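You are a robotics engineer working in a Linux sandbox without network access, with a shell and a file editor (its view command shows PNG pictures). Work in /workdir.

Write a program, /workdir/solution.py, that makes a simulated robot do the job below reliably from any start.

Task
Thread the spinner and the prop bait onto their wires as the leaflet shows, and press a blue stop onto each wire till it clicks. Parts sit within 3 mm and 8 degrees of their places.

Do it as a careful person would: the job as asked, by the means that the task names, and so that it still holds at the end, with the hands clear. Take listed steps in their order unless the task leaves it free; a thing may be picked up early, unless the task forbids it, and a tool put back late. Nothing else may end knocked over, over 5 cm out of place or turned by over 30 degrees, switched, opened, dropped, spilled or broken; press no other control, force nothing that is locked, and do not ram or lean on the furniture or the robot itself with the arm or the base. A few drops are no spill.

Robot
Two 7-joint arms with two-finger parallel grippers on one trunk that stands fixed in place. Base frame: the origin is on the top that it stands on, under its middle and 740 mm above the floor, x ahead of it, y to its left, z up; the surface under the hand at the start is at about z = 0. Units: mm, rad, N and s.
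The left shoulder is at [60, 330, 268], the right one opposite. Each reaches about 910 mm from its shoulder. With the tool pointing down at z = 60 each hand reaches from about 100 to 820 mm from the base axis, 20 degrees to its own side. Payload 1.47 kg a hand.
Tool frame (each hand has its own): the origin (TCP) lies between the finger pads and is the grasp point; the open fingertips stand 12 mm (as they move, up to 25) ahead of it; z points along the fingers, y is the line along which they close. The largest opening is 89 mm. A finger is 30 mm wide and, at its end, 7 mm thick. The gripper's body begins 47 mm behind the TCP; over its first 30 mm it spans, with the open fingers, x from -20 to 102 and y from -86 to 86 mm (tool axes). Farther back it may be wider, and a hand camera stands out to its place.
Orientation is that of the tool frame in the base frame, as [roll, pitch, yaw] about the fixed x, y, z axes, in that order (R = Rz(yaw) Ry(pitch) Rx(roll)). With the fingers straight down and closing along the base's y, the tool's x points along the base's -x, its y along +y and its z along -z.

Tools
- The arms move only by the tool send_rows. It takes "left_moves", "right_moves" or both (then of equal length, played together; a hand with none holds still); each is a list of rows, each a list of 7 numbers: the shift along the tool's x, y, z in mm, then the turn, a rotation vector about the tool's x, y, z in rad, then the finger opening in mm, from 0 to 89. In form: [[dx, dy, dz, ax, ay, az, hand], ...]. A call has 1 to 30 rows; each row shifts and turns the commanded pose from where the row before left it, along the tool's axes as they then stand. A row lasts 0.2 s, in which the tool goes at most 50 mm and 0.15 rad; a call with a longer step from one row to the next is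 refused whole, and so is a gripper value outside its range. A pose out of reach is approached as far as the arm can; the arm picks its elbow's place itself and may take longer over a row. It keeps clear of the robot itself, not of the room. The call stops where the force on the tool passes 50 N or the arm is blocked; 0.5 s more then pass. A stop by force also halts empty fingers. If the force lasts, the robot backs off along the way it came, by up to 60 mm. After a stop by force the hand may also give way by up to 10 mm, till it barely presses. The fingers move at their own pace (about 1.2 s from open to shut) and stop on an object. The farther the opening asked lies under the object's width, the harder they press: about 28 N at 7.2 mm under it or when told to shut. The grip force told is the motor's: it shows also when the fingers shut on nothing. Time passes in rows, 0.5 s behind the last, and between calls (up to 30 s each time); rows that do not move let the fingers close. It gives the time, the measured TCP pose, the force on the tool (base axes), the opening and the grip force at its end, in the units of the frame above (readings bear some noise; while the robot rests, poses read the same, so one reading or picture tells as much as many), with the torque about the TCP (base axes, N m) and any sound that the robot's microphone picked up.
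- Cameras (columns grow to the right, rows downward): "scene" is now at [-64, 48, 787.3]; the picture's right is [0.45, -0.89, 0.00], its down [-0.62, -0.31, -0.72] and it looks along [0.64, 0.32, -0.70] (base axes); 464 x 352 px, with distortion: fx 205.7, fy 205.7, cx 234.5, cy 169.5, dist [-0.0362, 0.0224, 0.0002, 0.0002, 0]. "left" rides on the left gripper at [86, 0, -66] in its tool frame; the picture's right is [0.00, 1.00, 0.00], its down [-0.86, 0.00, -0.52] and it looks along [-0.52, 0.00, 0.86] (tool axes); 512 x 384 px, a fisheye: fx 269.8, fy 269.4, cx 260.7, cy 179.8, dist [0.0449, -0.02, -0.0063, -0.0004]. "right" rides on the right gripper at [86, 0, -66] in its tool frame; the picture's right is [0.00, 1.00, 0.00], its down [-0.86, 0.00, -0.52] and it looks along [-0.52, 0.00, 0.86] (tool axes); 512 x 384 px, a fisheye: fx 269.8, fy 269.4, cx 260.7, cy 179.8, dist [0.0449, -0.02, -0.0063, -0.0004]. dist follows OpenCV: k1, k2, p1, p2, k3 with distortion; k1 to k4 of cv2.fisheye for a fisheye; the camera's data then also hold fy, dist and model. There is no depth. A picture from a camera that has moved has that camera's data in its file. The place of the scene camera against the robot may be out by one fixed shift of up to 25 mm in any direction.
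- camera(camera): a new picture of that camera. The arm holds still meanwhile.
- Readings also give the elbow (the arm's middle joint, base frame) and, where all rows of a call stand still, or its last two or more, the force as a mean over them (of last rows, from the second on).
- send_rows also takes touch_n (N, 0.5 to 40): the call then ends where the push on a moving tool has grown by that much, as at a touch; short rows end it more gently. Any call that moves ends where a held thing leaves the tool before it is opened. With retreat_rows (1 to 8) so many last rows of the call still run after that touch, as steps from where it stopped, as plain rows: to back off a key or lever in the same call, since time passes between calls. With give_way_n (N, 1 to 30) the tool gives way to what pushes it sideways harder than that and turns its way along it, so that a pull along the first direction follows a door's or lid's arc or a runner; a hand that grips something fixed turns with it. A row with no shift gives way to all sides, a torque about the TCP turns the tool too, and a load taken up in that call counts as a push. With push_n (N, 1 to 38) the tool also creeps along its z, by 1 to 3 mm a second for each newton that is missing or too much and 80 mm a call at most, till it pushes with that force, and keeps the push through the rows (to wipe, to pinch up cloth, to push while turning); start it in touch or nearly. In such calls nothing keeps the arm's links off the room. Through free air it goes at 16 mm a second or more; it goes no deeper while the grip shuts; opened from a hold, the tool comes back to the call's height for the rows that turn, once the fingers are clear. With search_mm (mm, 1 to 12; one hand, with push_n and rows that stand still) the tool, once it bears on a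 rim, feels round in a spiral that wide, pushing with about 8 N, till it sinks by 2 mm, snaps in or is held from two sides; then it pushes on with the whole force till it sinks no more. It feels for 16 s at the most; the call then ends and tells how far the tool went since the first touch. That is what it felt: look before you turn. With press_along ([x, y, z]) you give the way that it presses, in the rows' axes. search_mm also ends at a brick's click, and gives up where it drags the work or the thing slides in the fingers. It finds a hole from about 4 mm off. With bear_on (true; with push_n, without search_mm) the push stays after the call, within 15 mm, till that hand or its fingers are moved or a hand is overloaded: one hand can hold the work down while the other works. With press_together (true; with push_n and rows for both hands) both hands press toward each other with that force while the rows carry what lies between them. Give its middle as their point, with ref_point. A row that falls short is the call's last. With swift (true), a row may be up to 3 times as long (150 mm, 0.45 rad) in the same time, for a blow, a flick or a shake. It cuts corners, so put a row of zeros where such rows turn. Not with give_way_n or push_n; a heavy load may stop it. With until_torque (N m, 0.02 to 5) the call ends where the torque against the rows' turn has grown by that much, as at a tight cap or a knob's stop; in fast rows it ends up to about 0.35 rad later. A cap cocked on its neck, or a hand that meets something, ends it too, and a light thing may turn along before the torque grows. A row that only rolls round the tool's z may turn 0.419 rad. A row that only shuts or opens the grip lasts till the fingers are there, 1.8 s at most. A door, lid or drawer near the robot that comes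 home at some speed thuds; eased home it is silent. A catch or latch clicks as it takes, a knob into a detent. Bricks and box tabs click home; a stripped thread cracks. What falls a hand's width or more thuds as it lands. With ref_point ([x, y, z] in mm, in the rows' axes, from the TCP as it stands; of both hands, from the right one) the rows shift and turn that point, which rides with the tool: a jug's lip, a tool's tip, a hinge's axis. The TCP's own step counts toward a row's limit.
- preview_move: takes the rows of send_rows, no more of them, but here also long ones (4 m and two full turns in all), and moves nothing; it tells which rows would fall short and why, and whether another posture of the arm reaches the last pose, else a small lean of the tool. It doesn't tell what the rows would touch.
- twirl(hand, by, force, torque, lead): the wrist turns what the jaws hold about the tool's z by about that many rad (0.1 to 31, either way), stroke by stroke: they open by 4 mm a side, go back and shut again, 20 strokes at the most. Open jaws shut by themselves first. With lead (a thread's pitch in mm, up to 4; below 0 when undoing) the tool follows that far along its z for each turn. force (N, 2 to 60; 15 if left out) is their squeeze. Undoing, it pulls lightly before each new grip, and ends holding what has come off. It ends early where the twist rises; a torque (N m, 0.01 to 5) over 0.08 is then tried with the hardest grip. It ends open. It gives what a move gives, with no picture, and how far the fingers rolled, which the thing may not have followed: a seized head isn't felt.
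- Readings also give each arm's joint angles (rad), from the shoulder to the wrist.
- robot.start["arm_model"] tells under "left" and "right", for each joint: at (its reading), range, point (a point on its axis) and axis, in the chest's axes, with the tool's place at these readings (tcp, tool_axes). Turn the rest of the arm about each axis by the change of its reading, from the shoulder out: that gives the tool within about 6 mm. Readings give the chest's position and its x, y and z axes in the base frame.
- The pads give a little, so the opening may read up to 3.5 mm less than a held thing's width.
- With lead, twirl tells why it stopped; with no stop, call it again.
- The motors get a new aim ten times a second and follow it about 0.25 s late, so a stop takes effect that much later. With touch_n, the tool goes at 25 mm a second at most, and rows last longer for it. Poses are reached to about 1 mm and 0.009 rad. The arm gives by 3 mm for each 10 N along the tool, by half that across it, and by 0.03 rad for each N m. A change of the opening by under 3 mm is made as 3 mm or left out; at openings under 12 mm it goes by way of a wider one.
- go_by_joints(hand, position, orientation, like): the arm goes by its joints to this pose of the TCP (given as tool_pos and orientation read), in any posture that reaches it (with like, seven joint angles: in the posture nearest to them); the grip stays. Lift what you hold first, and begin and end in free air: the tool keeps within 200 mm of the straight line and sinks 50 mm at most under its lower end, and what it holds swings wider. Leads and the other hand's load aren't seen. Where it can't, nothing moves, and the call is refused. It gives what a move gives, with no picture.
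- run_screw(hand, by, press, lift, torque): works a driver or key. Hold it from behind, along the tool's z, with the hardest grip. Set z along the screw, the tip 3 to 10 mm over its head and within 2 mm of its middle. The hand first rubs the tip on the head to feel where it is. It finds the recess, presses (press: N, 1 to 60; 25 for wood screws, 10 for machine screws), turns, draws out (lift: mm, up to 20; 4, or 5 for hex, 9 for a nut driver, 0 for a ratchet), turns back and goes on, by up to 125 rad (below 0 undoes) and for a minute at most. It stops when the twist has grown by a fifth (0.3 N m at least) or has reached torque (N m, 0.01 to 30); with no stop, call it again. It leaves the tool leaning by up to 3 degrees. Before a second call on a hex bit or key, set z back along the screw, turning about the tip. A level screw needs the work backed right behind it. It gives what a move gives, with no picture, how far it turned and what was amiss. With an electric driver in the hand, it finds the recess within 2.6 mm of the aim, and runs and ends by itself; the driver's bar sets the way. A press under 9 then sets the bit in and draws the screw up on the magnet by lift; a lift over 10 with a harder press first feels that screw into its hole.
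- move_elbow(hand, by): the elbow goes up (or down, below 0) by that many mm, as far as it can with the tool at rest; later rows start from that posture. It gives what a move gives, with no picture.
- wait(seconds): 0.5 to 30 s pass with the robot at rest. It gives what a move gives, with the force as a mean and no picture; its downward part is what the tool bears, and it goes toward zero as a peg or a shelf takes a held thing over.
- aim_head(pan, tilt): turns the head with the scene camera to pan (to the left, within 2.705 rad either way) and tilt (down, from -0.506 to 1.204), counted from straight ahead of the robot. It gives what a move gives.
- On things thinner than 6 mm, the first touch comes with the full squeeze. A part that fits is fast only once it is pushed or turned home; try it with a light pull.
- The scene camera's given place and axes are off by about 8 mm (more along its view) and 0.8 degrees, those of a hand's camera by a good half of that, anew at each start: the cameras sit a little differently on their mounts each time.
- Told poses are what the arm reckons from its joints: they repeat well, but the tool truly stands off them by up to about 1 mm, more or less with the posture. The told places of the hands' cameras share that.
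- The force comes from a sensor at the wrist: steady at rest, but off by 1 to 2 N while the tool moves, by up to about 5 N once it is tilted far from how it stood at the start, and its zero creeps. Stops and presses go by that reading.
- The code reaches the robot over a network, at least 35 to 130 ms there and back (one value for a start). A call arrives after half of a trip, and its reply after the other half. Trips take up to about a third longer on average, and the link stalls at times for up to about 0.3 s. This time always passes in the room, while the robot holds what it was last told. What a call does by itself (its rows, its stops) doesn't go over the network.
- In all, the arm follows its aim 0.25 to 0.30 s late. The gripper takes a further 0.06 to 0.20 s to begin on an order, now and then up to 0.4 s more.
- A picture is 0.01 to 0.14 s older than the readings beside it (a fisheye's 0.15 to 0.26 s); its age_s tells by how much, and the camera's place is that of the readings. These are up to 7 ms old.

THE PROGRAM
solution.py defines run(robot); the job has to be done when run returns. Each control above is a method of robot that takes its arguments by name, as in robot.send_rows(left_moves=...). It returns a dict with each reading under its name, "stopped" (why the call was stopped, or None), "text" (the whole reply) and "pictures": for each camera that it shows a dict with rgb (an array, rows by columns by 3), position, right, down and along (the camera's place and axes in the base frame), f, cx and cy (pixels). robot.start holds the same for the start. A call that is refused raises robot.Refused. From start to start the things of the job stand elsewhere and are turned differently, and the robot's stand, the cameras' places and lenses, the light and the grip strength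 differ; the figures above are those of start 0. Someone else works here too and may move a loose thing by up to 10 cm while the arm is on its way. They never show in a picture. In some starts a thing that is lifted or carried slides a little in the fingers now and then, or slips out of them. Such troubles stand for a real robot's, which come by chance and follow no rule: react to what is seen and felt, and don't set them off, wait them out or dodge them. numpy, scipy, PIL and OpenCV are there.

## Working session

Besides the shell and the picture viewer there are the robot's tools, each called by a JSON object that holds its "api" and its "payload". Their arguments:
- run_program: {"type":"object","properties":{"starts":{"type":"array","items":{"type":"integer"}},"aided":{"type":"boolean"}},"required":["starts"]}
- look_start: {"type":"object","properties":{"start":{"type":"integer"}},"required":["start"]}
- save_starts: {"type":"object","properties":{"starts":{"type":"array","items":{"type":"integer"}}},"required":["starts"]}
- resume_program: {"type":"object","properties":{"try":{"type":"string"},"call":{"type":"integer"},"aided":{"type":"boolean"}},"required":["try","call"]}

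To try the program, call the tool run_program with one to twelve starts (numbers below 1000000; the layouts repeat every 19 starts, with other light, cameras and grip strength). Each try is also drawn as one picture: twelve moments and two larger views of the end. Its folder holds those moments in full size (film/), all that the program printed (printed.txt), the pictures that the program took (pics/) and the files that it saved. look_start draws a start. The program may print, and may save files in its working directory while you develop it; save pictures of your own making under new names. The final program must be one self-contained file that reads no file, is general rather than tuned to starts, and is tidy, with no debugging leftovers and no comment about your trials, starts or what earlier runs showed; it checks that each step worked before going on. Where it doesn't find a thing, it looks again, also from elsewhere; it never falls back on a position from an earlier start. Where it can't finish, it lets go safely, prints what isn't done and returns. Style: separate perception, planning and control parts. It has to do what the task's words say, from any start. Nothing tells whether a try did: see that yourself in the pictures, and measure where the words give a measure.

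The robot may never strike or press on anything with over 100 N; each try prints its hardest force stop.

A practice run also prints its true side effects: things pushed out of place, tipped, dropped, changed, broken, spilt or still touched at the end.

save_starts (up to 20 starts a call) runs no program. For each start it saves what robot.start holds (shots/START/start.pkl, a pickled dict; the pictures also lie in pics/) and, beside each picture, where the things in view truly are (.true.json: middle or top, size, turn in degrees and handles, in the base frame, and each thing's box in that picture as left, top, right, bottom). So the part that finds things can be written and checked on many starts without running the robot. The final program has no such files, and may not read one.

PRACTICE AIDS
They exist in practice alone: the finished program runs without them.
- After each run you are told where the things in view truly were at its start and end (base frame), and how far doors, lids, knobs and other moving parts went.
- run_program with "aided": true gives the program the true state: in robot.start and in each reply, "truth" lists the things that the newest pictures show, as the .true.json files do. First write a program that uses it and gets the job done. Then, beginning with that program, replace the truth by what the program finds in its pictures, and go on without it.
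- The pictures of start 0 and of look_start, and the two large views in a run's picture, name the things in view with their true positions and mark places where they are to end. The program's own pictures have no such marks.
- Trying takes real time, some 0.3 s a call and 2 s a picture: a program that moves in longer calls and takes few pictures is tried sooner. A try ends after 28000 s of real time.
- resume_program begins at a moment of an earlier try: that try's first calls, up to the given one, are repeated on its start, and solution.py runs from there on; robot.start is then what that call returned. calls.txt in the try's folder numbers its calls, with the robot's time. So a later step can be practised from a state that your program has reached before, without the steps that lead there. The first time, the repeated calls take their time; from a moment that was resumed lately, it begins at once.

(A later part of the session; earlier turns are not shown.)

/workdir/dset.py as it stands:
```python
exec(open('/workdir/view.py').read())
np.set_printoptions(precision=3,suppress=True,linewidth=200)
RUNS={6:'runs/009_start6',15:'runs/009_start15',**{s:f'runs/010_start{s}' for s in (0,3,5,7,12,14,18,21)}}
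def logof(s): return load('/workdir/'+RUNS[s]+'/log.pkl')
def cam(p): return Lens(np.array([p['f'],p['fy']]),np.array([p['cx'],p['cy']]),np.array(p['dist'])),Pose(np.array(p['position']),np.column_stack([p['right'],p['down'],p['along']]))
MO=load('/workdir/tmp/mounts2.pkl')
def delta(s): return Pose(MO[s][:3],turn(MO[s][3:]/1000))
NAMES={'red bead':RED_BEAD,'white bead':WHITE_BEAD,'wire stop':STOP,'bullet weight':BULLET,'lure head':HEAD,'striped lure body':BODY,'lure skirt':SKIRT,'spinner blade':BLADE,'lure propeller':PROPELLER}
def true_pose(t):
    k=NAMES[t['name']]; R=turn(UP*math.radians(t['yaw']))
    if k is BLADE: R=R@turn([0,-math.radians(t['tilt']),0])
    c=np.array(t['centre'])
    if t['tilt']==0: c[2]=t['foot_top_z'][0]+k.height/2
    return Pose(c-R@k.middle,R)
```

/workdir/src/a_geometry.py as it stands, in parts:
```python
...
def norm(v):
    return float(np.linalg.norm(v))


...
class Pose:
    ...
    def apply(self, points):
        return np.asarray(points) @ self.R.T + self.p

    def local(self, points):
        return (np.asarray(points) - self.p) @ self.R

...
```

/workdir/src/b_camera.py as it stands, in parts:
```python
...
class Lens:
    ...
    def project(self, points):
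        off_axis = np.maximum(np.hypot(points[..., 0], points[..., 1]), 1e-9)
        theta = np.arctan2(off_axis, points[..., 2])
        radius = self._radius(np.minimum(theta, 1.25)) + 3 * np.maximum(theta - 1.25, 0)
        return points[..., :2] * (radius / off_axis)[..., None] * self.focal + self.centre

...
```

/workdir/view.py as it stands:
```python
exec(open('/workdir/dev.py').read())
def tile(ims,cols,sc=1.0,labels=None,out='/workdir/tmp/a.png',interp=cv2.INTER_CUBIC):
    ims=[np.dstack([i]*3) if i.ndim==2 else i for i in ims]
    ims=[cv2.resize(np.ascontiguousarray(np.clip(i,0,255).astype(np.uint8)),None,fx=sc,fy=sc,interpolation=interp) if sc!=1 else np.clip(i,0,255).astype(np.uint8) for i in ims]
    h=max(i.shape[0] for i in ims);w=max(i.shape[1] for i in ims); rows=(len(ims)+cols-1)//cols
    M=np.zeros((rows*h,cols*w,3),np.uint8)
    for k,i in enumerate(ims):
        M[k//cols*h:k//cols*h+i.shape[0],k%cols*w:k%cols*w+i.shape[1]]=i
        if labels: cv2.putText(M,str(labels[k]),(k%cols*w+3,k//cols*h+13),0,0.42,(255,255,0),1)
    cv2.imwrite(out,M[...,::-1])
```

View /workdir/tmp/a.png

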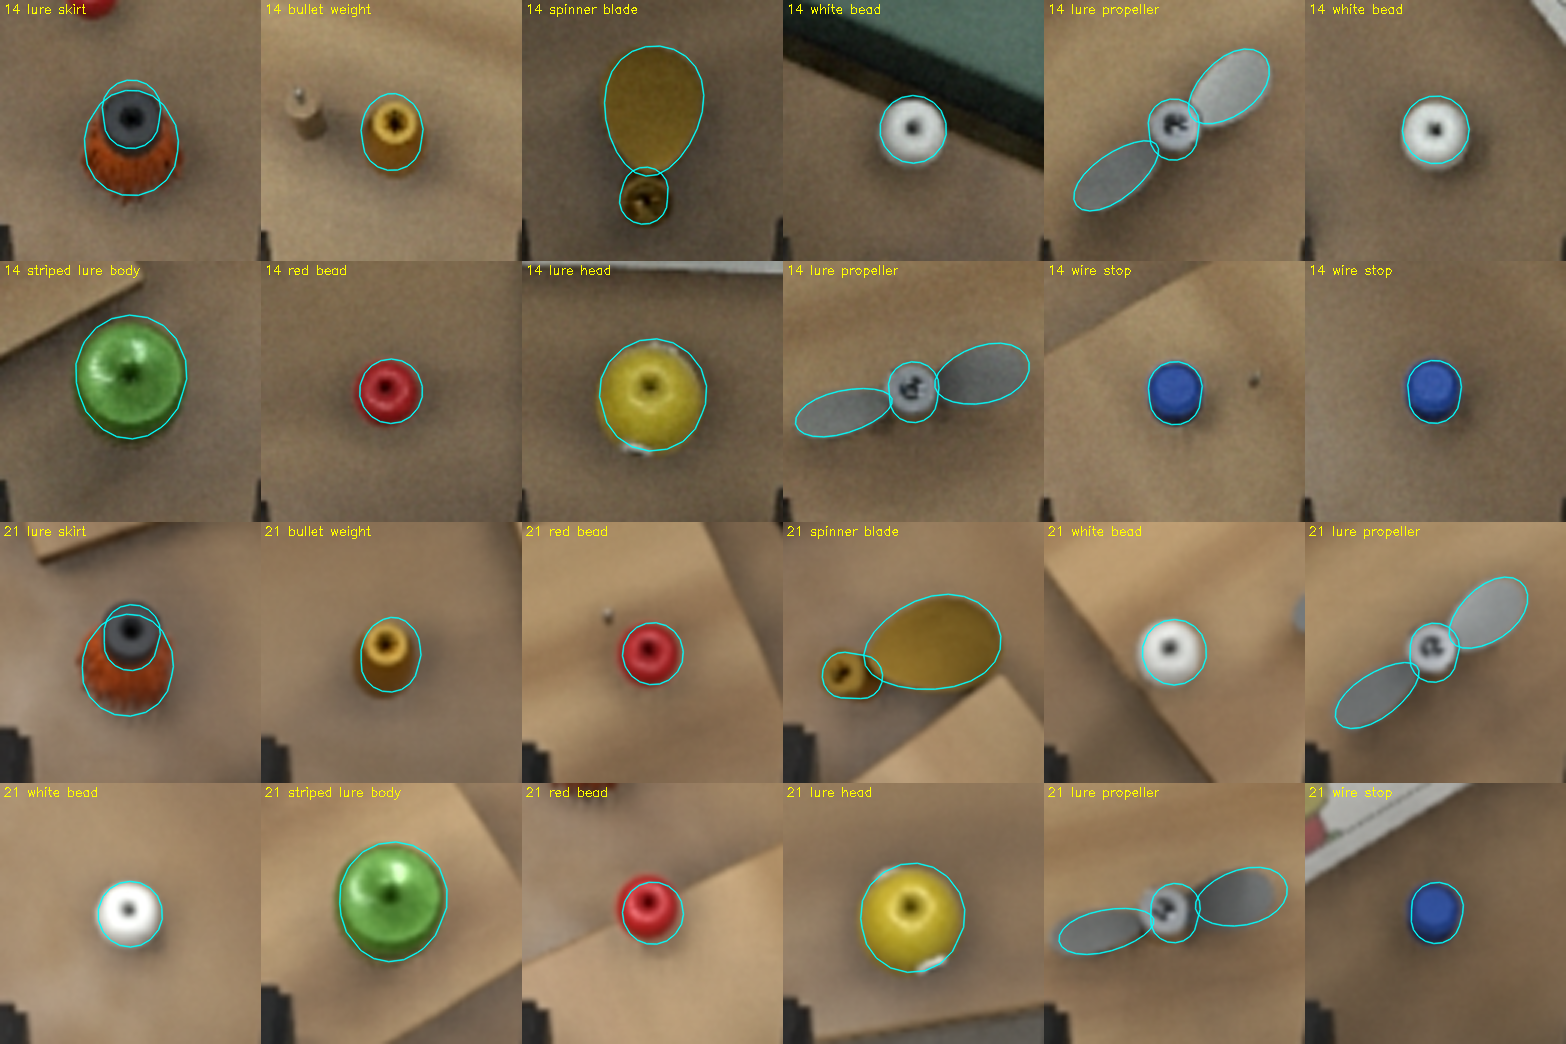

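```bash
cd /workdir; cat > tmp/c5.py <<'E'
exec(open('/workdir/dset.py').read())
WOOD=np.array([1.24,1.0,0.73])
def gains(L):
    px=np.vstack([e['pic']['rgb'][20:200:4,60:460:4].reshape(-1,3) for e in L if e['tag'][0]=='survey']).astype(float)
    px=px[px[:,1]>30]; a=np.log(px[:,[0,2]].clip(1)/px[:,1:2]); w=a[:,0]-a[:,1]
    m=a[w>np.percentile(w,50)]; c=np.median(m,0)
    for _ in range(4): c=np.median(a[np.linalg.norm(a-c,axis=1)<0.12],0)
    return WOOD/np.exp([c[0],0,c[1]])
def chroma(im): s=im.sum(-1)+12; return np.stack([(im[...,0]-im[...,1])/s,(im[...,1]-im[...,2])/s],-1)
cl={}
for s in RUNS:
    L=logof(s); g=gains(L); print(s,g)
    for e in L:
      if e['tag'][0] in('near','top'):
        t=min([t for t in e['truth'] if t['name']==e['tag'][1]],key=lambda t:norm(np.array(t['centre'])-e['tag'][2]))
        k=NAMES[t['name']]
        if 45<t['tilt']<170: continue
        T=true_pose(t); l,P=cam(e['pic']); P=P@delta(s); m=np.zeros((384,512),np.uint8)
        for pc in k.pieces: cv2.fillConvexPoly(m,cv2.convexHull(np.round(l.project(P.local(T.apply(pc)))).astype(np.int32)),1)
        if k.dark_piece is not None: cv2.fillConvexPoly(m,cv2.convexHull(np.round(l.project(P.local(T.apply(k.dark_piece)))).astype(np.int32)),0)
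        d=cv2.distanceTransform(m,cv2.DIST_L2,3); d2=cv2.distanceTransform(1-m,cv2.DIST_L2,3); im=cv2.GaussianBlur(e['pic']['rgb'].astype(np.float32),(0,0),.6)*g; c=chroma(im)
        cl.setdefault(k.name,[]).append(c[d>3]); 
        if e['tag'][0]=='near' and k is not SKIRT: cl.setdefault('wood',[]).append(c[(d2>4)&(d2<12)])
ims=[];lab=[]
for n,v in cl.items():
    v=np.vstack(v); print(n,np.percentile(v,[5,50,95],axis=0).T.ravel())
    H=np.histogram2d(v[:,1],v[:,0],bins=(300,400),range=((-.35,.55),(-.35,.85)))[0][::-1]; H=np.log1p(H); im=np.dstack([H/H.max()*255]*3).astype(np.uint8).copy()
    for x in np.arange(-.3,.85,.1):
        for y in np.arange(-.3,.55,.1): im[int((.55-y)/.003),int((x+.35)/.003)]=(255,60,60)
    cv2.circle(im,(int(.35/.003),int(.55/.003)),3,(0,255,0)); cv2.circle(im,(int((.35+.079)/.003),int((.55-.088)/.003)),3,(0,255,255))
    ims.append(im); lab.append(n)
tile(ims,4,1,lab)
E
python3 tmp/c5.py
```

```text
6 [0.919 1.    1.066]
15 [0.748 1.    1.295]
0 [0.989 1.    1.036]
3 [0.95  1.    1.071]
5 [0.986 1.    1.038]
7 [0.951 1.    1.052]
12 [0.974 1.    1.088]
14 [1.045 1.    0.973]
18 [1.002 1.    1.032]
21 [1.023 1.    0.971]
skirt [0.181 0.329 0.396 0.084 0.148 0.188]
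bullet weight [0.007 0.111 0.233 0.075 0.209 0.304]
wood [0.059 0.073 0.088 0.058 0.079 0.095]
red bead [ 0.287  0.428  0.584 -0.007  0.001  0.046]
spinner blade [0.001 0.112 0.141 0.107 0.233 0.263]
white bead [-0.003  0.004  0.019  0.     0.013  0.026]
propeller [-0.01   0.002  0.014 -0.012  0.01   0.025]
head [0.042 0.064 0.089 0.192 0.28  0.324]
stop [-0.106 -0.083 -0.039 -0.258 -0.225 -0.172]
striped body [-0.186 -0.144 -0.069  0.107  0.244  0.336]
```

View /workdir/tmp/a.png

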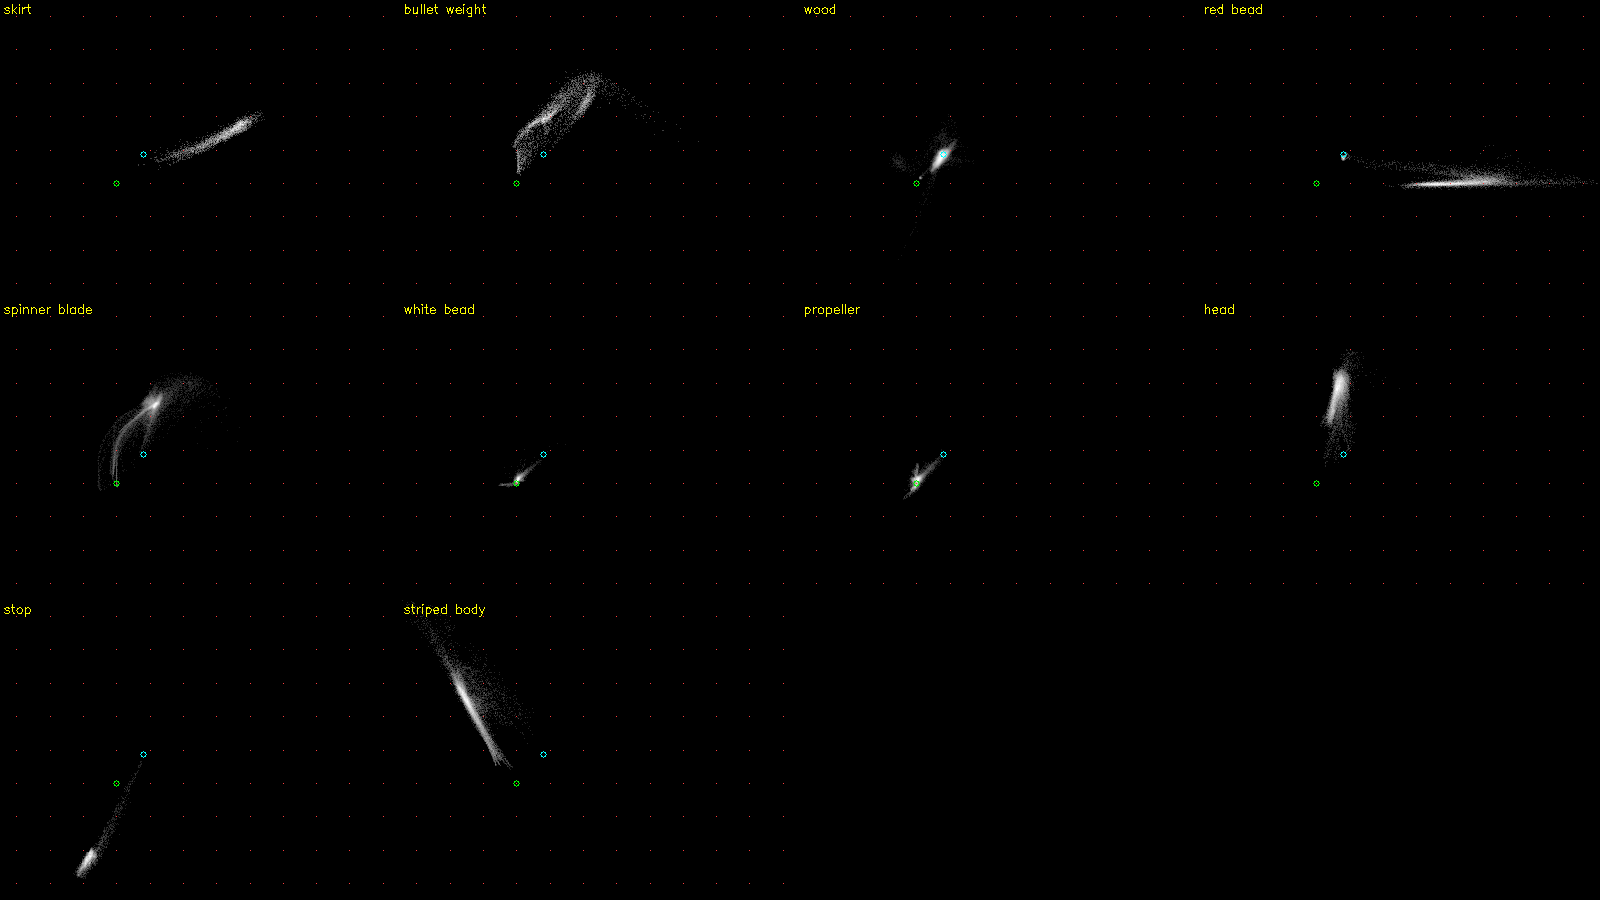

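```bash
cd /workdir && ls -la . src tmp | head -100 && cat src/a_geometry.py src/b_camera.py src/c_hand.py
```

```text
.:
total 76
drwxr-xr-x  9 agent agent 4096 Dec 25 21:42 .
drwxr-xr-x 22 root  root  4096 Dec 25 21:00 ..
drwxr-xr-x  2 agent agent 4096 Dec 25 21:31 __pycache__
-rw-r--r--  1 agent agent 4213 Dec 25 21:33 datalib.py
-rw-r--r--  1 agent agent  269 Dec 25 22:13 dev.py
-rw-r--r--  1 agent agent  993 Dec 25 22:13 dset.py
-rw-r--r--  1 agent agent 2163 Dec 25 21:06 explib.py
-rw-r--r--  1 agent agent  595 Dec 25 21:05 mont.py
-rw-r--r--  1 agent agent  719 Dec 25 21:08 mont2.py
drwxr-xr-x  2 agent agent 4096 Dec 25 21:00 pics
drwxr-xr-x 28 agent agent 4096 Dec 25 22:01 runs
drwxr-xr-x 21 agent agent 4096 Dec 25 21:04 shots
-rw-r--r--  1 agent agent 1499 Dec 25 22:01 solution.py
drwxr-xr-x  2 agent agent 4096 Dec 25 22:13 src
drwxr-xr-x  3 agent agent 4096 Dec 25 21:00 start0
drwxr-xr-x  2 agent agent 4096 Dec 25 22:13 tmp
-rw-r--r--  1 agent agent  739 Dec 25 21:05 tools_truth.py
-rw-r--r--  1 agent agent  733 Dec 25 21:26 view.py

src:
total 32
drwxr-xr-x 2 agent agent 4096 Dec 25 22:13 .
drwxr-xr-x 9 agent agent 4096 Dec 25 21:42 ..
-rw-r--r-- 1 agent agent 3210 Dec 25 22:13 a_geometry.py
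-rw-r--r-- 1 agent agent 1010 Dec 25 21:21 b_camera.py
-rw-r--r-- 1 agent agent 2637 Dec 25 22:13 c_hand.py
-rw-r--r-- 1 agent agent 3987 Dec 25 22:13 d_things.py
-rw-r--r-- 1 agent agent 2880 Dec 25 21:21 k_kinematics.py
-rw-r--r-- 1 agent agent 2805 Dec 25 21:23 l_space.py

tmp:
total 12488
drwxr-xr-x 2 agent agent    4096 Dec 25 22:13 .
drwxr-xr-x 9 agent agent    4096 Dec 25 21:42 ..
-rw-r--r-- 1 agent agent   67883 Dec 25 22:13 a.png
-rw-r--r-- 1 agent agent 2636367 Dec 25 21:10 b.png
-rw-r--r-- 1 agent agent     793 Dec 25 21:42 c1.py
-rw-r--r-- 1 agent agent     308 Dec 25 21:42 c2.py
-rw-r--r-- 1 agent agent     399 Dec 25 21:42 c3.py
-rw-r--r-- 1 agent agent     694 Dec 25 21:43 c4.py
-rw-r--r-- 1 agent agent    2119 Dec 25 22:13 c5.py
-rw-r--r-- 1 agent agent    2402 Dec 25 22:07 cal1.py
-rw-r--r-- 1 agent agent    3138 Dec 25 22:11 cal2.py
-rw-r--r-- 1 agent agent 1619045 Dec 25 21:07 l0.png
-rw-r--r-- 1 agent agent 1640358 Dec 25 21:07 l1.png
-rw-r--r-- 1 agent agent 1651486 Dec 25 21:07 l2.png
-rw-r--r-- 1 agent agent 1685729 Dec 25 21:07 l3.png
-rw-r--r-- 1 agent agent 1671158 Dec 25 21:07 l4.png
-rw-r--r-- 1 agent agent 1691743 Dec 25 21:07 l5.png
-rw-r--r-- 1 agent agent    2522 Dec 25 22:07 mounts.pkl
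-rw-r--r-- 1 agent agent     922 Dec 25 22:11 mounts2.pkl
-rw-r--r-- 1 agent agent    1208 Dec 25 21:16 t1.py
-rw-r--r-- 1 agent agent     675 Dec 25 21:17 t2.py
-rw-r--r-- 1 agent agent    1051 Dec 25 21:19 t3.py
-rw-r--r-- 1 agent agent     979 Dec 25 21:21 t4.py
-rw-r--r-- 1 agent agent     190 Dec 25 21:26 t5.py
-rw-r--r-- 1 agent agent     239 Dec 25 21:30 v1.py
-rw-r--r-- 1 agent agent     881 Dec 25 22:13 v10.py
-rw-r--r-- 1 agent agent     539 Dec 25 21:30 v2.py
-rw-r--r-- 1 agent agent     149 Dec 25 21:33 v3.py
-rw-r--r-- 1 agent agent     282 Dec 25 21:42 v4.py
-rw-r--r-- 1 agent agent     537 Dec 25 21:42 v5.py
-rw-r--r-- 1 agent agent     740 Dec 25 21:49 v6.py
-rw-r--r-- 1 agent agent     690 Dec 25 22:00 v7.py
-rw-r--r-- 1 agent agent     876 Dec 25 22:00 v8.py
-rw-r--r-- 1 agent agent    1184 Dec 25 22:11 v9.py
"""Threads a spinner and a prop bait onto the two wires of their holder and caps both wires.

The file has five parts: geometry, the models of the parts, perception, planning and control.
Lengths are in mm, angles in rad, forces in N; places are in the robot's base frame.
"""
import itertools
import math
from dataclasses import dataclass, field, replace
from functools import cached_property

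import cv2
import numpy as np
from scipy import ndimage
from scipy.optimize import least_squares
from scipy.spatial import ConvexHull, cKDTree
from scipy.spatial.transform import Rotation

# ======================================================================================
# Geometry
# ======================================================================================

UP = np.array([0.0, 0.0, 1.0])


def unit(v):
    v = np.asarray(v, float)
    return v / np.maximum(np.linalg.norm(v, axis=-1, keepdims=True), 1e-12)


def norm(v):
    return float(np.linalg.norm(v))


def wrap(angle, period=2 * math.pi):
    return (angle + period / 2) % period - period / 2


def heading(azimuth):
    return np.array([math.cos(azimuth), math.sin(azimuth), 0.0])


def azimuth_of(v):
    return math.atan2(v[1], v[0])


def angle_between(a, b):
    return math.acos(float(np.clip(unit(a) @ unit(b), -1, 1)))


def turn(rotvec):
    return cv2.Rodrigues(np.asarray(rotvec, float))[0]


def rotvec_of(matrix):
    return Rotation.from_matrix(matrix).as_rotvec()


def turn_onto(a, b):
    """The least turn that takes direction a to direction b."""
    axis = np.cross(a, b)
    if norm(axis) < 1e-9:
        return np.eye(3) if np.dot(a, b) > 0 else turn(frame_along(a)[:, 0] * math.pi)
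    return turn(unit(axis) * angle_between(a, b))


def frame_along(z, hint=(1.0, 0.0, 0.0)):
    """Axes whose third is z and whose first lies as near to the hint as it can."""
    z = unit(z)
    x = np.asarray(hint, float) - z * (z @ hint)
    if norm(x) < 1e-3:
        x = np.cross(z, [0.0, 1.0, 0.0]) if abs(z[1]) < 0.9 else np.cross(z, UP)
    x = unit(x)
    return np.column_stack([x, np.cross(z, x), z])


def tool_axes(azimuth, lean):
    """Tool axes with level jaws, the fingers leaning toward the azimuth and the camera on that side."""
    h = heading(azimuth)
    z = h * math.sin(lean) - UP * math.cos(lean)
    x = h * math.cos(lean) + UP * math.sin(lean)
    return np.column_stack([x, np.cross(z, x), z])


@dataclass(frozen=True)
class Pose:
    p: np.ndarray
    R: np.ndarray

    def __matmul__(self, other):
        return Pose(self.p + self.R @ other.p, self.R @ other.R)

    def inverse(self):
        return Pose(-self.R.T @ self.p, self.R.T)

    def apply(self, points):
        return np.asarray(points) @ self.R.T + self.p

    def local(self, points):
        return (np.asarray(points) - self.p) @ self.R

    def shifted(self, by):
        return Pose(self.p + by, self.R)

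    def toward(self, other, share):
        return Pose(self.p + (other.p - self.p) * share,
                    self.R @ turn(rotvec_of(self.R.T @ other.R) * share))

    def gap(self, other):
        """Distance and angle to another pose."""
        return norm(other.p - self.p), norm(rotvec_of(self.R.T @ other.R))


@dataclass(frozen=True)
class Lens:
    """OpenCV's fisheye model."""
    focal: np.ndarray
    centre: np.ndarray
    dist: np.ndarray

    def _radius(self, theta):
        t2 = theta * theta
        k = self.dist
        return theta * (1 + t2 * (k[0] + t2 * (k[1] + t2 * (k[2] + t2 * k[3]))))

    def project(self, points):
        off_axis = np.maximum(np.hypot(points[..., 0], points[..., 1]), 1e-9)
        theta = np.arctan2(off_axis, points[..., 2])
        radius = self._radius(np.minimum(theta, 1.25)) + 3 * np.maximum(theta - 1.25, 0)
        return points[..., :2] * (radius / off_axis)[..., None] * self.focal + self.centre

    def rays(self, pixels):
        xy = (np.asarray(pixels, float) - self.centre) / self.focal
        radius = np.maximum(np.linalg.norm(xy, axis=-1), 1e-9)
        theta = np.linspace(0, 1.25, 800)
        theta = np.interp(radius, self._radius(theta), theta)
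        return np.concatenate([xy * (np.sin(theta) / radius)[..., None], np.cos(theta)[..., None]], -1)

# ======================================================================================
# Models of the hand and of the things
# ======================================================================================

CAMERA_PITCH = 0.544
CAMERA_MOUNT = Pose(np.array([86.7, 0.0, -66.65]),
                    turn([0.0, -CAMERA_PITCH, 0.0]) @ turn([0.0, 0.0, math.pi / 2]))
PAD_HALF_WIDTH = 15.0


def tip_reach(opening):
    """How far the fingertips stand ahead of the TCP: they ride on 55 mm links."""
    return math.sqrt(55.0 ** 2 - (opening / 2 - 9.6) ** 2) - 30.0


def finger_boxes(opening):
    """Both fingers with their links, as (low corner, high corner) in the tool frame."""
    y, tip = opening / 2, tip_reach(opening)
    side = [((-15, y, tip - 40), (15, y + 7, tip - 0.7)),
            ((-9, y, tip - 40), (9, y + 14, tip - 11)),
            ((-13, y, tip - 58), (13, y + 30, tip - 38)),
            ((-13, 0, -75), (13, min(y + 53, 86), tip - 56))]
    mirrored = [((lo[0], -hi[1], lo[2]), (hi[0], -lo[1], hi[2])) for lo, hi in side]
    return np.array(side + mirrored, float)


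def finger_outline(opening):
    """Points on the fingers' outline as the hand's camera sees it, and the outline's directions there."""
    y, tip = opening / 2, tip_reach(opening)
    lines = [((10, y, tip - 1.7), (-11, y, tip - 1.7), 8), ((-15, y, tip - 4), (-15, y, tip - 30), 8),
             ((15, y + 6, tip - 2.3), (15, y + 3, tip - 2.3), 3), ((15, y + 7, tip - 9), (15, y + 7, tip - 2), 4)]
    if opening < 60:
        lines.append(((7, y + 14, tip - 27), (7, y + 14, tip - 20), 4))
    points, directions = [], []
    for side, (a, b, count) in itertools.product((1, -1), lines):
        a, b = np.multiply(a, [1, side, 1]), np.multiply(b, [1, side, 1])
        points.append(np.linspace(a, b, count))
        directions.append(np.tile(unit(b - a) * side, (count, 1)))
    return np.vstack(points), np.vstack(directions)


PALM_BOXES = np.array([((-22, -56, -77), (22, 56, -47)),
                       ((-38, -56, -185), (40, 56, -77)),
                       ((-58, -24, -119), (-30, 24, -78)),
                       ((40, -8, -125), (80, 8, -85)),
                       ((70, -18, -102), (112, 18, -62))], float)


def box_corners(boxes):
    pick = np.array(list(itertools.product((0, 1), repeat=3)))
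    return boxes[:, pick, np.arange(3)]


def box_distance(points, boxes):
    """Each point's signed distance from the nearest box."""
    out = np.abs(points[..., None, :] - boxes.mean(1)) - (boxes[:, 1] - boxes[:, 0]) / 2
    return (np.linalg.norm(np.maximum(out, 0), axis=-1) + np.minimum(out.max(-1), 0)).min(-1)
```

```bash
cd /workdir && cat src/d_things.py src/k_kinematics.py src/l_space.py && cat dev.py view.py dset.py
```

```text
def lathe(*profile, around=18):
    """Points on a body of revolution about z, from (height, radius) pairs."""
    a = np.linspace(0, 2 * math.pi, around, endpoint=False)
    return np.vstack([np.column_stack([r * np.cos(a), r * np.sin(a), np.full(around, z)]) for z, r in profile])


def leaf(root, tip, width, twist=0.0, taper=0.0, bulge=0.0):
    """Points on an oval blade from its root to its tip."""
    along = (np.array(tip, float) - root) / 2
    across = turn(unit(along) * twist) @ [0.0, width / 2, 0.0]
    normal = unit(np.cross(along, across))
    a = np.linspace(0, 2 * math.pi, 24, endpoint=False)[:, None]
    rim = np.cos(a) * along + np.sin(a) * (1 + taper * np.cos(a)) * across
    return np.vstack([rim, 0.6 * rim[::2] + bulge * normal]) + root + along


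@dataclass(frozen=True, eq=False)
class Kind:
    """A kind of part. Its frame has z along the bore, upward as threaded, with the origin at the foot."""
    name: str
    colour: str
    pieces: tuple               # convex pieces in the part's colour
    height: float
    grip_height: float
    grip_width: float
    dark_piece: np.ndarray = None
    mouths: tuple = (1, -1)     # the ends at which the bore can be seen: top, foot
    either_way_up: bool = False
    yaw_period: float = 0.0     # 0 where the turn about the bore cannot be seen
    winged: bool = False        # the jaws must close across the part's x
    rest_tilt: float = 0.0      # about the part's y, when it stands on a flat top

    @cached_property
    def outline(self):
        return np.vstack(self.pieces + (() if self.dark_piece is None else (self.dark_piece,)))

    @cached_property
    def middle(self):
        return (self.outline.min(0) + self.outline.max(0)) / 2

    @cached_property
    def radius(self):
        return float(np.linalg.norm(self.outline - self.middle, axis=1).max())

    @cached_property
    def skin(self):
        """Points about 2 mm apart all over the part."""
        points = [self.outline]
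        for piece in self.pieces + (() if self.dark_piece is None else (self.dark_piece,)):
            corners = piece[ConvexHull(piece, qhull_options="QJ").simplices]
            shares = np.random.default_rng(0).dirichlet(np.ones(3), 40)
            points.append((shares @ corners).reshape(-1, 3))
        points = np.vstack(points)
        return points[np.unique(np.round(points / 1.8), axis=0, return_index=True)[1]]


def bead(name, colour, radius):
    shape = lathe(*[(7 + z, radius * math.sqrt(1 - (z / 9.4) ** 2)) for z in (-7, -5, -2.6, 0, 2.6, 5, 7)])
    return Kind(name, colour, (shape,), 14, 7, 14.2, either_way_up=True)


HUB = lathe((0, 5.5), (12, 5.5))
RED_BEAD = bead("red bead", "red", 7.1)
WHITE_BEAD = bead("white bead", "plain", 7.5)
STOP = Kind("stop", "blue", (lathe((0, 5.9), (11.5, 5.9), (13.2, 5.3), (14, 4.2)),), 14, 7, 12.1, mouths=(-1,))
BULLET = Kind("bullet weight", "brass", (lathe((0, 6.8), (2, 7.2), (14, 7.2), (21, 6.4), (27, 4.9)),), 27, 12, 14)
HEAD = Kind("head", "yellow", (lathe((0, 11.2), (2, 12.4), (12, 12.5), (17, 11.2), (21.5, 8.8), (25, 5.5)),),
            25, 10, 25.2, yaw_period=math.pi)
BODY = Kind("striped body", "green",
            (lathe((0, 5.5), (8, 8.3), (19, 11.2), (30, 12.5), (42, 12.5), (47, 11.6), (48, 10.3)),), 48, 32, 24.2)
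SKIRT = Kind("skirt", "orange", (lathe((0, 12.3), (12, 11.8), (22, 10.0), (30, 7.6)),), 42, 36, 14.4,
             dark_piece=lathe((30, 6.3), (42, 6.3)), mouths=())
BLADE = Kind("spinner blade", "brass", (HUB, leaf((5.5, 0, 10), (34, 0, -17.5), 24, taper=0.18, bulge=1.5)),
             12, 6, 10.5, yaw_period=2 * math.pi, winged=True, rest_tilt=-0.40)
PROPELLER = Kind("propeller", "plain", (HUB,) + tuple(leaf((5 * s, 0, 6), (27.3 * s, 0, 6), 13.5, 0.55 * s * s, 0.1)
                                                    for s in (1, -1)),
                 12, 6, 10.5, either_way_up=True, yaw_period=math.pi, winged=True)
KINDS = (RED_BEAD, WHITE_BEAD, STOP, BULLET, HEAD, BODY, SKIRT, BLADE, PROPELLER)


class Kinematics:
    """One arm's chain, worked on many postures at once."""

    def __init__(self, model, chest):
        self.at = np.array(model["at"])
        self.low, self.high = np.array(model["range"]).T
        self.points = chest.apply(model["point"])
        self.axes = unit(np.array(model["axis"]) @ chest.R.T)
        axes = Rotation.from_matrix(np.array(model["tool_axes"]).T).as_matrix()
        self.tool = chest @ Pose(np.array(model["tcp"]), axes)
        self.shoulder = self.points[0]
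        self._skew = np.array([np.cross(np.eye(3), a) for a in self.axes])

    def chain(self, q):
        """Joint points (n, 7, 3), joint axes (n, 7, 3), tool places (n, 3) and tool axes (n, 3, 3)."""
        change = np.atleast_2d(q) - self.at
        R, t = np.tile(np.eye(3), (len(change), 1, 1)), np.zeros((len(change), 3))
        points, axes = [], []
        for i, K in enumerate(self._skew):
            points.append(R @ self.points[i] + t)
            axes.append(R @ self.axes[i])
            a = change[:, i, None, None]
            R = R @ (np.eye(3) + np.sin(a) * K + (1 - np.cos(a)) * (K @ K))
            t = points[-1] - R @ self.points[i]
        return np.stack(points, 1), np.stack(axes, 1), R @ self.tool.p + t, R @ self.tool.R

    def pose(self, q):
        _, _, p, R = self.chain(q)
        return Pose(p[0], R[0])

    def jacobian(self, points, axes, p):
        return np.concatenate([np.cross(axes, p[:, None] - points) / 300, axes], 2).transpose(0, 2, 1)

    def solve(self, p, R, q, rounds=40, margin=0.06):
        """Postures near q for the tool poses (p, R), and which of them get there."""
        q = np.array(np.atleast_2d(q), float)
        p, R = np.broadcast_to(p, (len(q), 3)), np.broadcast_to(R, (len(q), 3, 3))
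        done = np.zeros(len(q), bool)
        for _ in range(rounds):
            live = np.flatnonzero(~done)
            if not len(live):
                break
            points, axes, tool_p, tool_R = self.chain(q[live])
            error = np.hstack([(p[live] - tool_p) / 300, rotvec_of(R[live] @ tool_R.transpose(0, 2, 1))])
            size = np.linalg.norm(error, axis=1)
            done[live] = size < 1e-3
            J = self.jacobian(points, axes, tool_p)
            damping = (1e-4 + 0.05 * size * size)[:, None, None] * np.eye(6)
            step = (J.transpose(0, 2, 1) @ np.linalg.solve(J @ J.transpose(0, 2, 1) + damping, error[..., None]))[..., 0]
            step *= np.minimum(1, 0.5 / np.maximum(np.abs(step).max(1), 1e-9))[:, None]
            q[live] = np.clip(q[live] + step, self.low + margin, self.high - margin)
        return q, done

    def dexterity(self, q):
        """The Jacobian's least singular value: near 0 the arm cannot move some way."""
        points, axes, p, _ = self.chain(q)
        return np.linalg.svd(self.jacobian(points, axes, p), compute_uv=False)[:, -1]


def segment_distance(points, a, b):
    """Distances (n, m) of m points from n segments."""
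    ab = (b - a)[:, None]
    ap = points[None] - a[:, None]
    along = np.clip((ap * ab).sum(-1) / np.maximum((ab * ab).sum(-1), 1e-9), 0, 1)
    return np.linalg.norm(ap - along[..., None] * ab, axis=-1)


class Space:
    """What stands on the bench, as points on its surfaces, and the room that is left for the arm."""

    PALM_MARGIN = 4.0

    def __init__(self, kinematics, points):
        self.kinematics = kinematics
        self.points = points
        self.tree = cKDTree(points)
        self.coarse = self._thinned(points, 5.0)
        self.tall = self._thinned(points[points[:, 2] > 45], 12.0)

    @staticmethod
    def _thinned(points, cell):
        points = points[np.argsort(-points[:, 2])]
        return points[np.unique(np.floor(points / cell), axis=0, return_index=True)[1]]

    def finger_room(self, tool, opening):
        near = self.points[self.tree.query_ball_point(tool.apply([0, 0, -10]), 45 + opening / 2 + 20)]
        if not len(near):
            return 20.0
        return float(min(20.0, box_distance(tool.local(near), finger_boxes(opening)).min()))

    def palm_room(self, tool, opening):
        boxes = np.concatenate([PALM_BOXES, finger_boxes(opening)[[3, 7]]])
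        room = tool.apply(box_corners(boxes).reshape(-1, 3))[:, 2].min()
        local = tool.local(self.coarse)
        near = local[(np.abs(local - [25, 0, -110]) < [110, 110, 105]).all(1)]
        if len(near):
            room = min(room, box_distance(near, boxes).min())
        return float(min(20.0, room - self.PALM_MARGIN))

    def hand_room(self, tool, opening):
        return min(self.finger_room(tool, opening), self.palm_room(tool, opening))

    def arm_room(self, q):
        """For each posture, how far the links from the shoulder to the flange stay from everything."""
        points, axes, p, R = self.kinematics.chain(q)
        shoulder, elbow, wrist = points[:, 1], points[:, 3], points[:, 5]
        forearm = wrist + axes[:, 4] * 260
        head, flange = p - 255 * R[:, :, 2], p - 195 * R[:, :, 2]
        across = 28 * axes[:, 5]
        links = [(shoulder, elbow, 75), (elbow, forearm, 62), (forearm, wrist + axes[:, 4] * 90, 56),
                 (forearm, wrist, 46), (wrist - across, wrist + across, 47),
                 (wrist, head, 46), (wrist, flange, 43), (head, flange, 42)]
        room = np.full(len(p), np.inf)
        for a, b, radius in links:
            room = np.minimum(room, np.minimum(a[:, 2], b[:, 2]) - radius - 20)
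            if len(self.tall) and min(a[:, 2].min(), b[:, 2].min()) < self.tall[:, 2].max() + radius + 40:
                room = np.minimum(room, segment_distance(self.tall, a, b).min(1) - radius)
        return np.minimum(room, 40.0)
"""development helpers: loads the sources into one namespace"""
import glob,pickle,json,os,sys,time
for _f in sorted(glob.glob('/workdir/src/*.py')):
    exec(compile(open(_f).read(),_f,'exec'))
def load(f): return pickle.load(open(f,'rb'))
CAMERA_PLACE=CAMERA_MOUNT.p
exec(open('/workdir/dev.py').read())
def tile(ims,cols,sc=1.0,labels=None,out='/workdir/tmp/a.png',interp=cv2.INTER_CUBIC):
    ims=[np.dstack([i]*3) if i.ndim==2 else i for i in ims]
    ims=[cv2.resize(np.ascontiguousarray(np.clip(i,0,255).astype(np.uint8)),None,fx=sc,fy=sc,interpolation=interp) if sc!=1 else np.clip(i,0,255).astype(np.uint8) for i in ims]
    h=max(i.shape[0] for i in ims);w=max(i.shape[1] for i in ims); rows=(len(ims)+cols-1)//cols
    M=np.zeros((rows*h,cols*w,3),np.uint8)
    for k,i in enumerate(ims):
        M[k//cols*h:k//cols*h+i.shape[0],k%cols*w:k%cols*w+i.shape[1]]=i
        if labels: cv2.putText(M,str(labels[k]),(k%cols*w+3,k//cols*h+13),0,0.42,(255,255,0),1)
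    cv2.imwrite(out,M[...,::-1])
exec(open('/workdir/view.py').read())
np.set_printoptions(precision=3,suppress=True,linewidth=200)
RUNS={6:'runs/009_start6',15:'runs/009_start15',**{s:f'runs/010_start{s}' for s in (0,3,5,7,12,14,18,21)}}
def logof(s): return load('/workdir/'+RUNS[s]+'/log.pkl')
def cam(p): return Lens(np.array([p['f'],p['fy']]),np.array([p['cx'],p['cy']]),np.array(p['dist'])),Pose(np.array(p['position']),np.column_stack([p['right'],p['down'],p['along']]))
MO=load('/workdir/tmp/mounts2.pkl')
def delta(s): return Pose(MO[s][:3],turn(MO[s][3:]/1000))
NAMES={'red bead':RED_BEAD,'white bead':WHITE_BEAD,'wire stop':STOP,'bullet weight':BULLET,'lure head':HEAD,'striped lure body':BODY,'lure skirt':SKIRT,'spinner blade':BLADE,'lure propeller':PROPELLER}
def true_pose(t):
    k=NAMES[t['name']]; R=turn(UP*math.radians(t['yaw']))
    if k is BLADE: R=R@turn([0,-math.radians(t['tilt']),0])
    c=np.array(t['centre'])
    if t['tilt']==0: c[2]=t['foot_top_z'][0]+k.height/2
    return Pose(c-R@k.middle,R)
```

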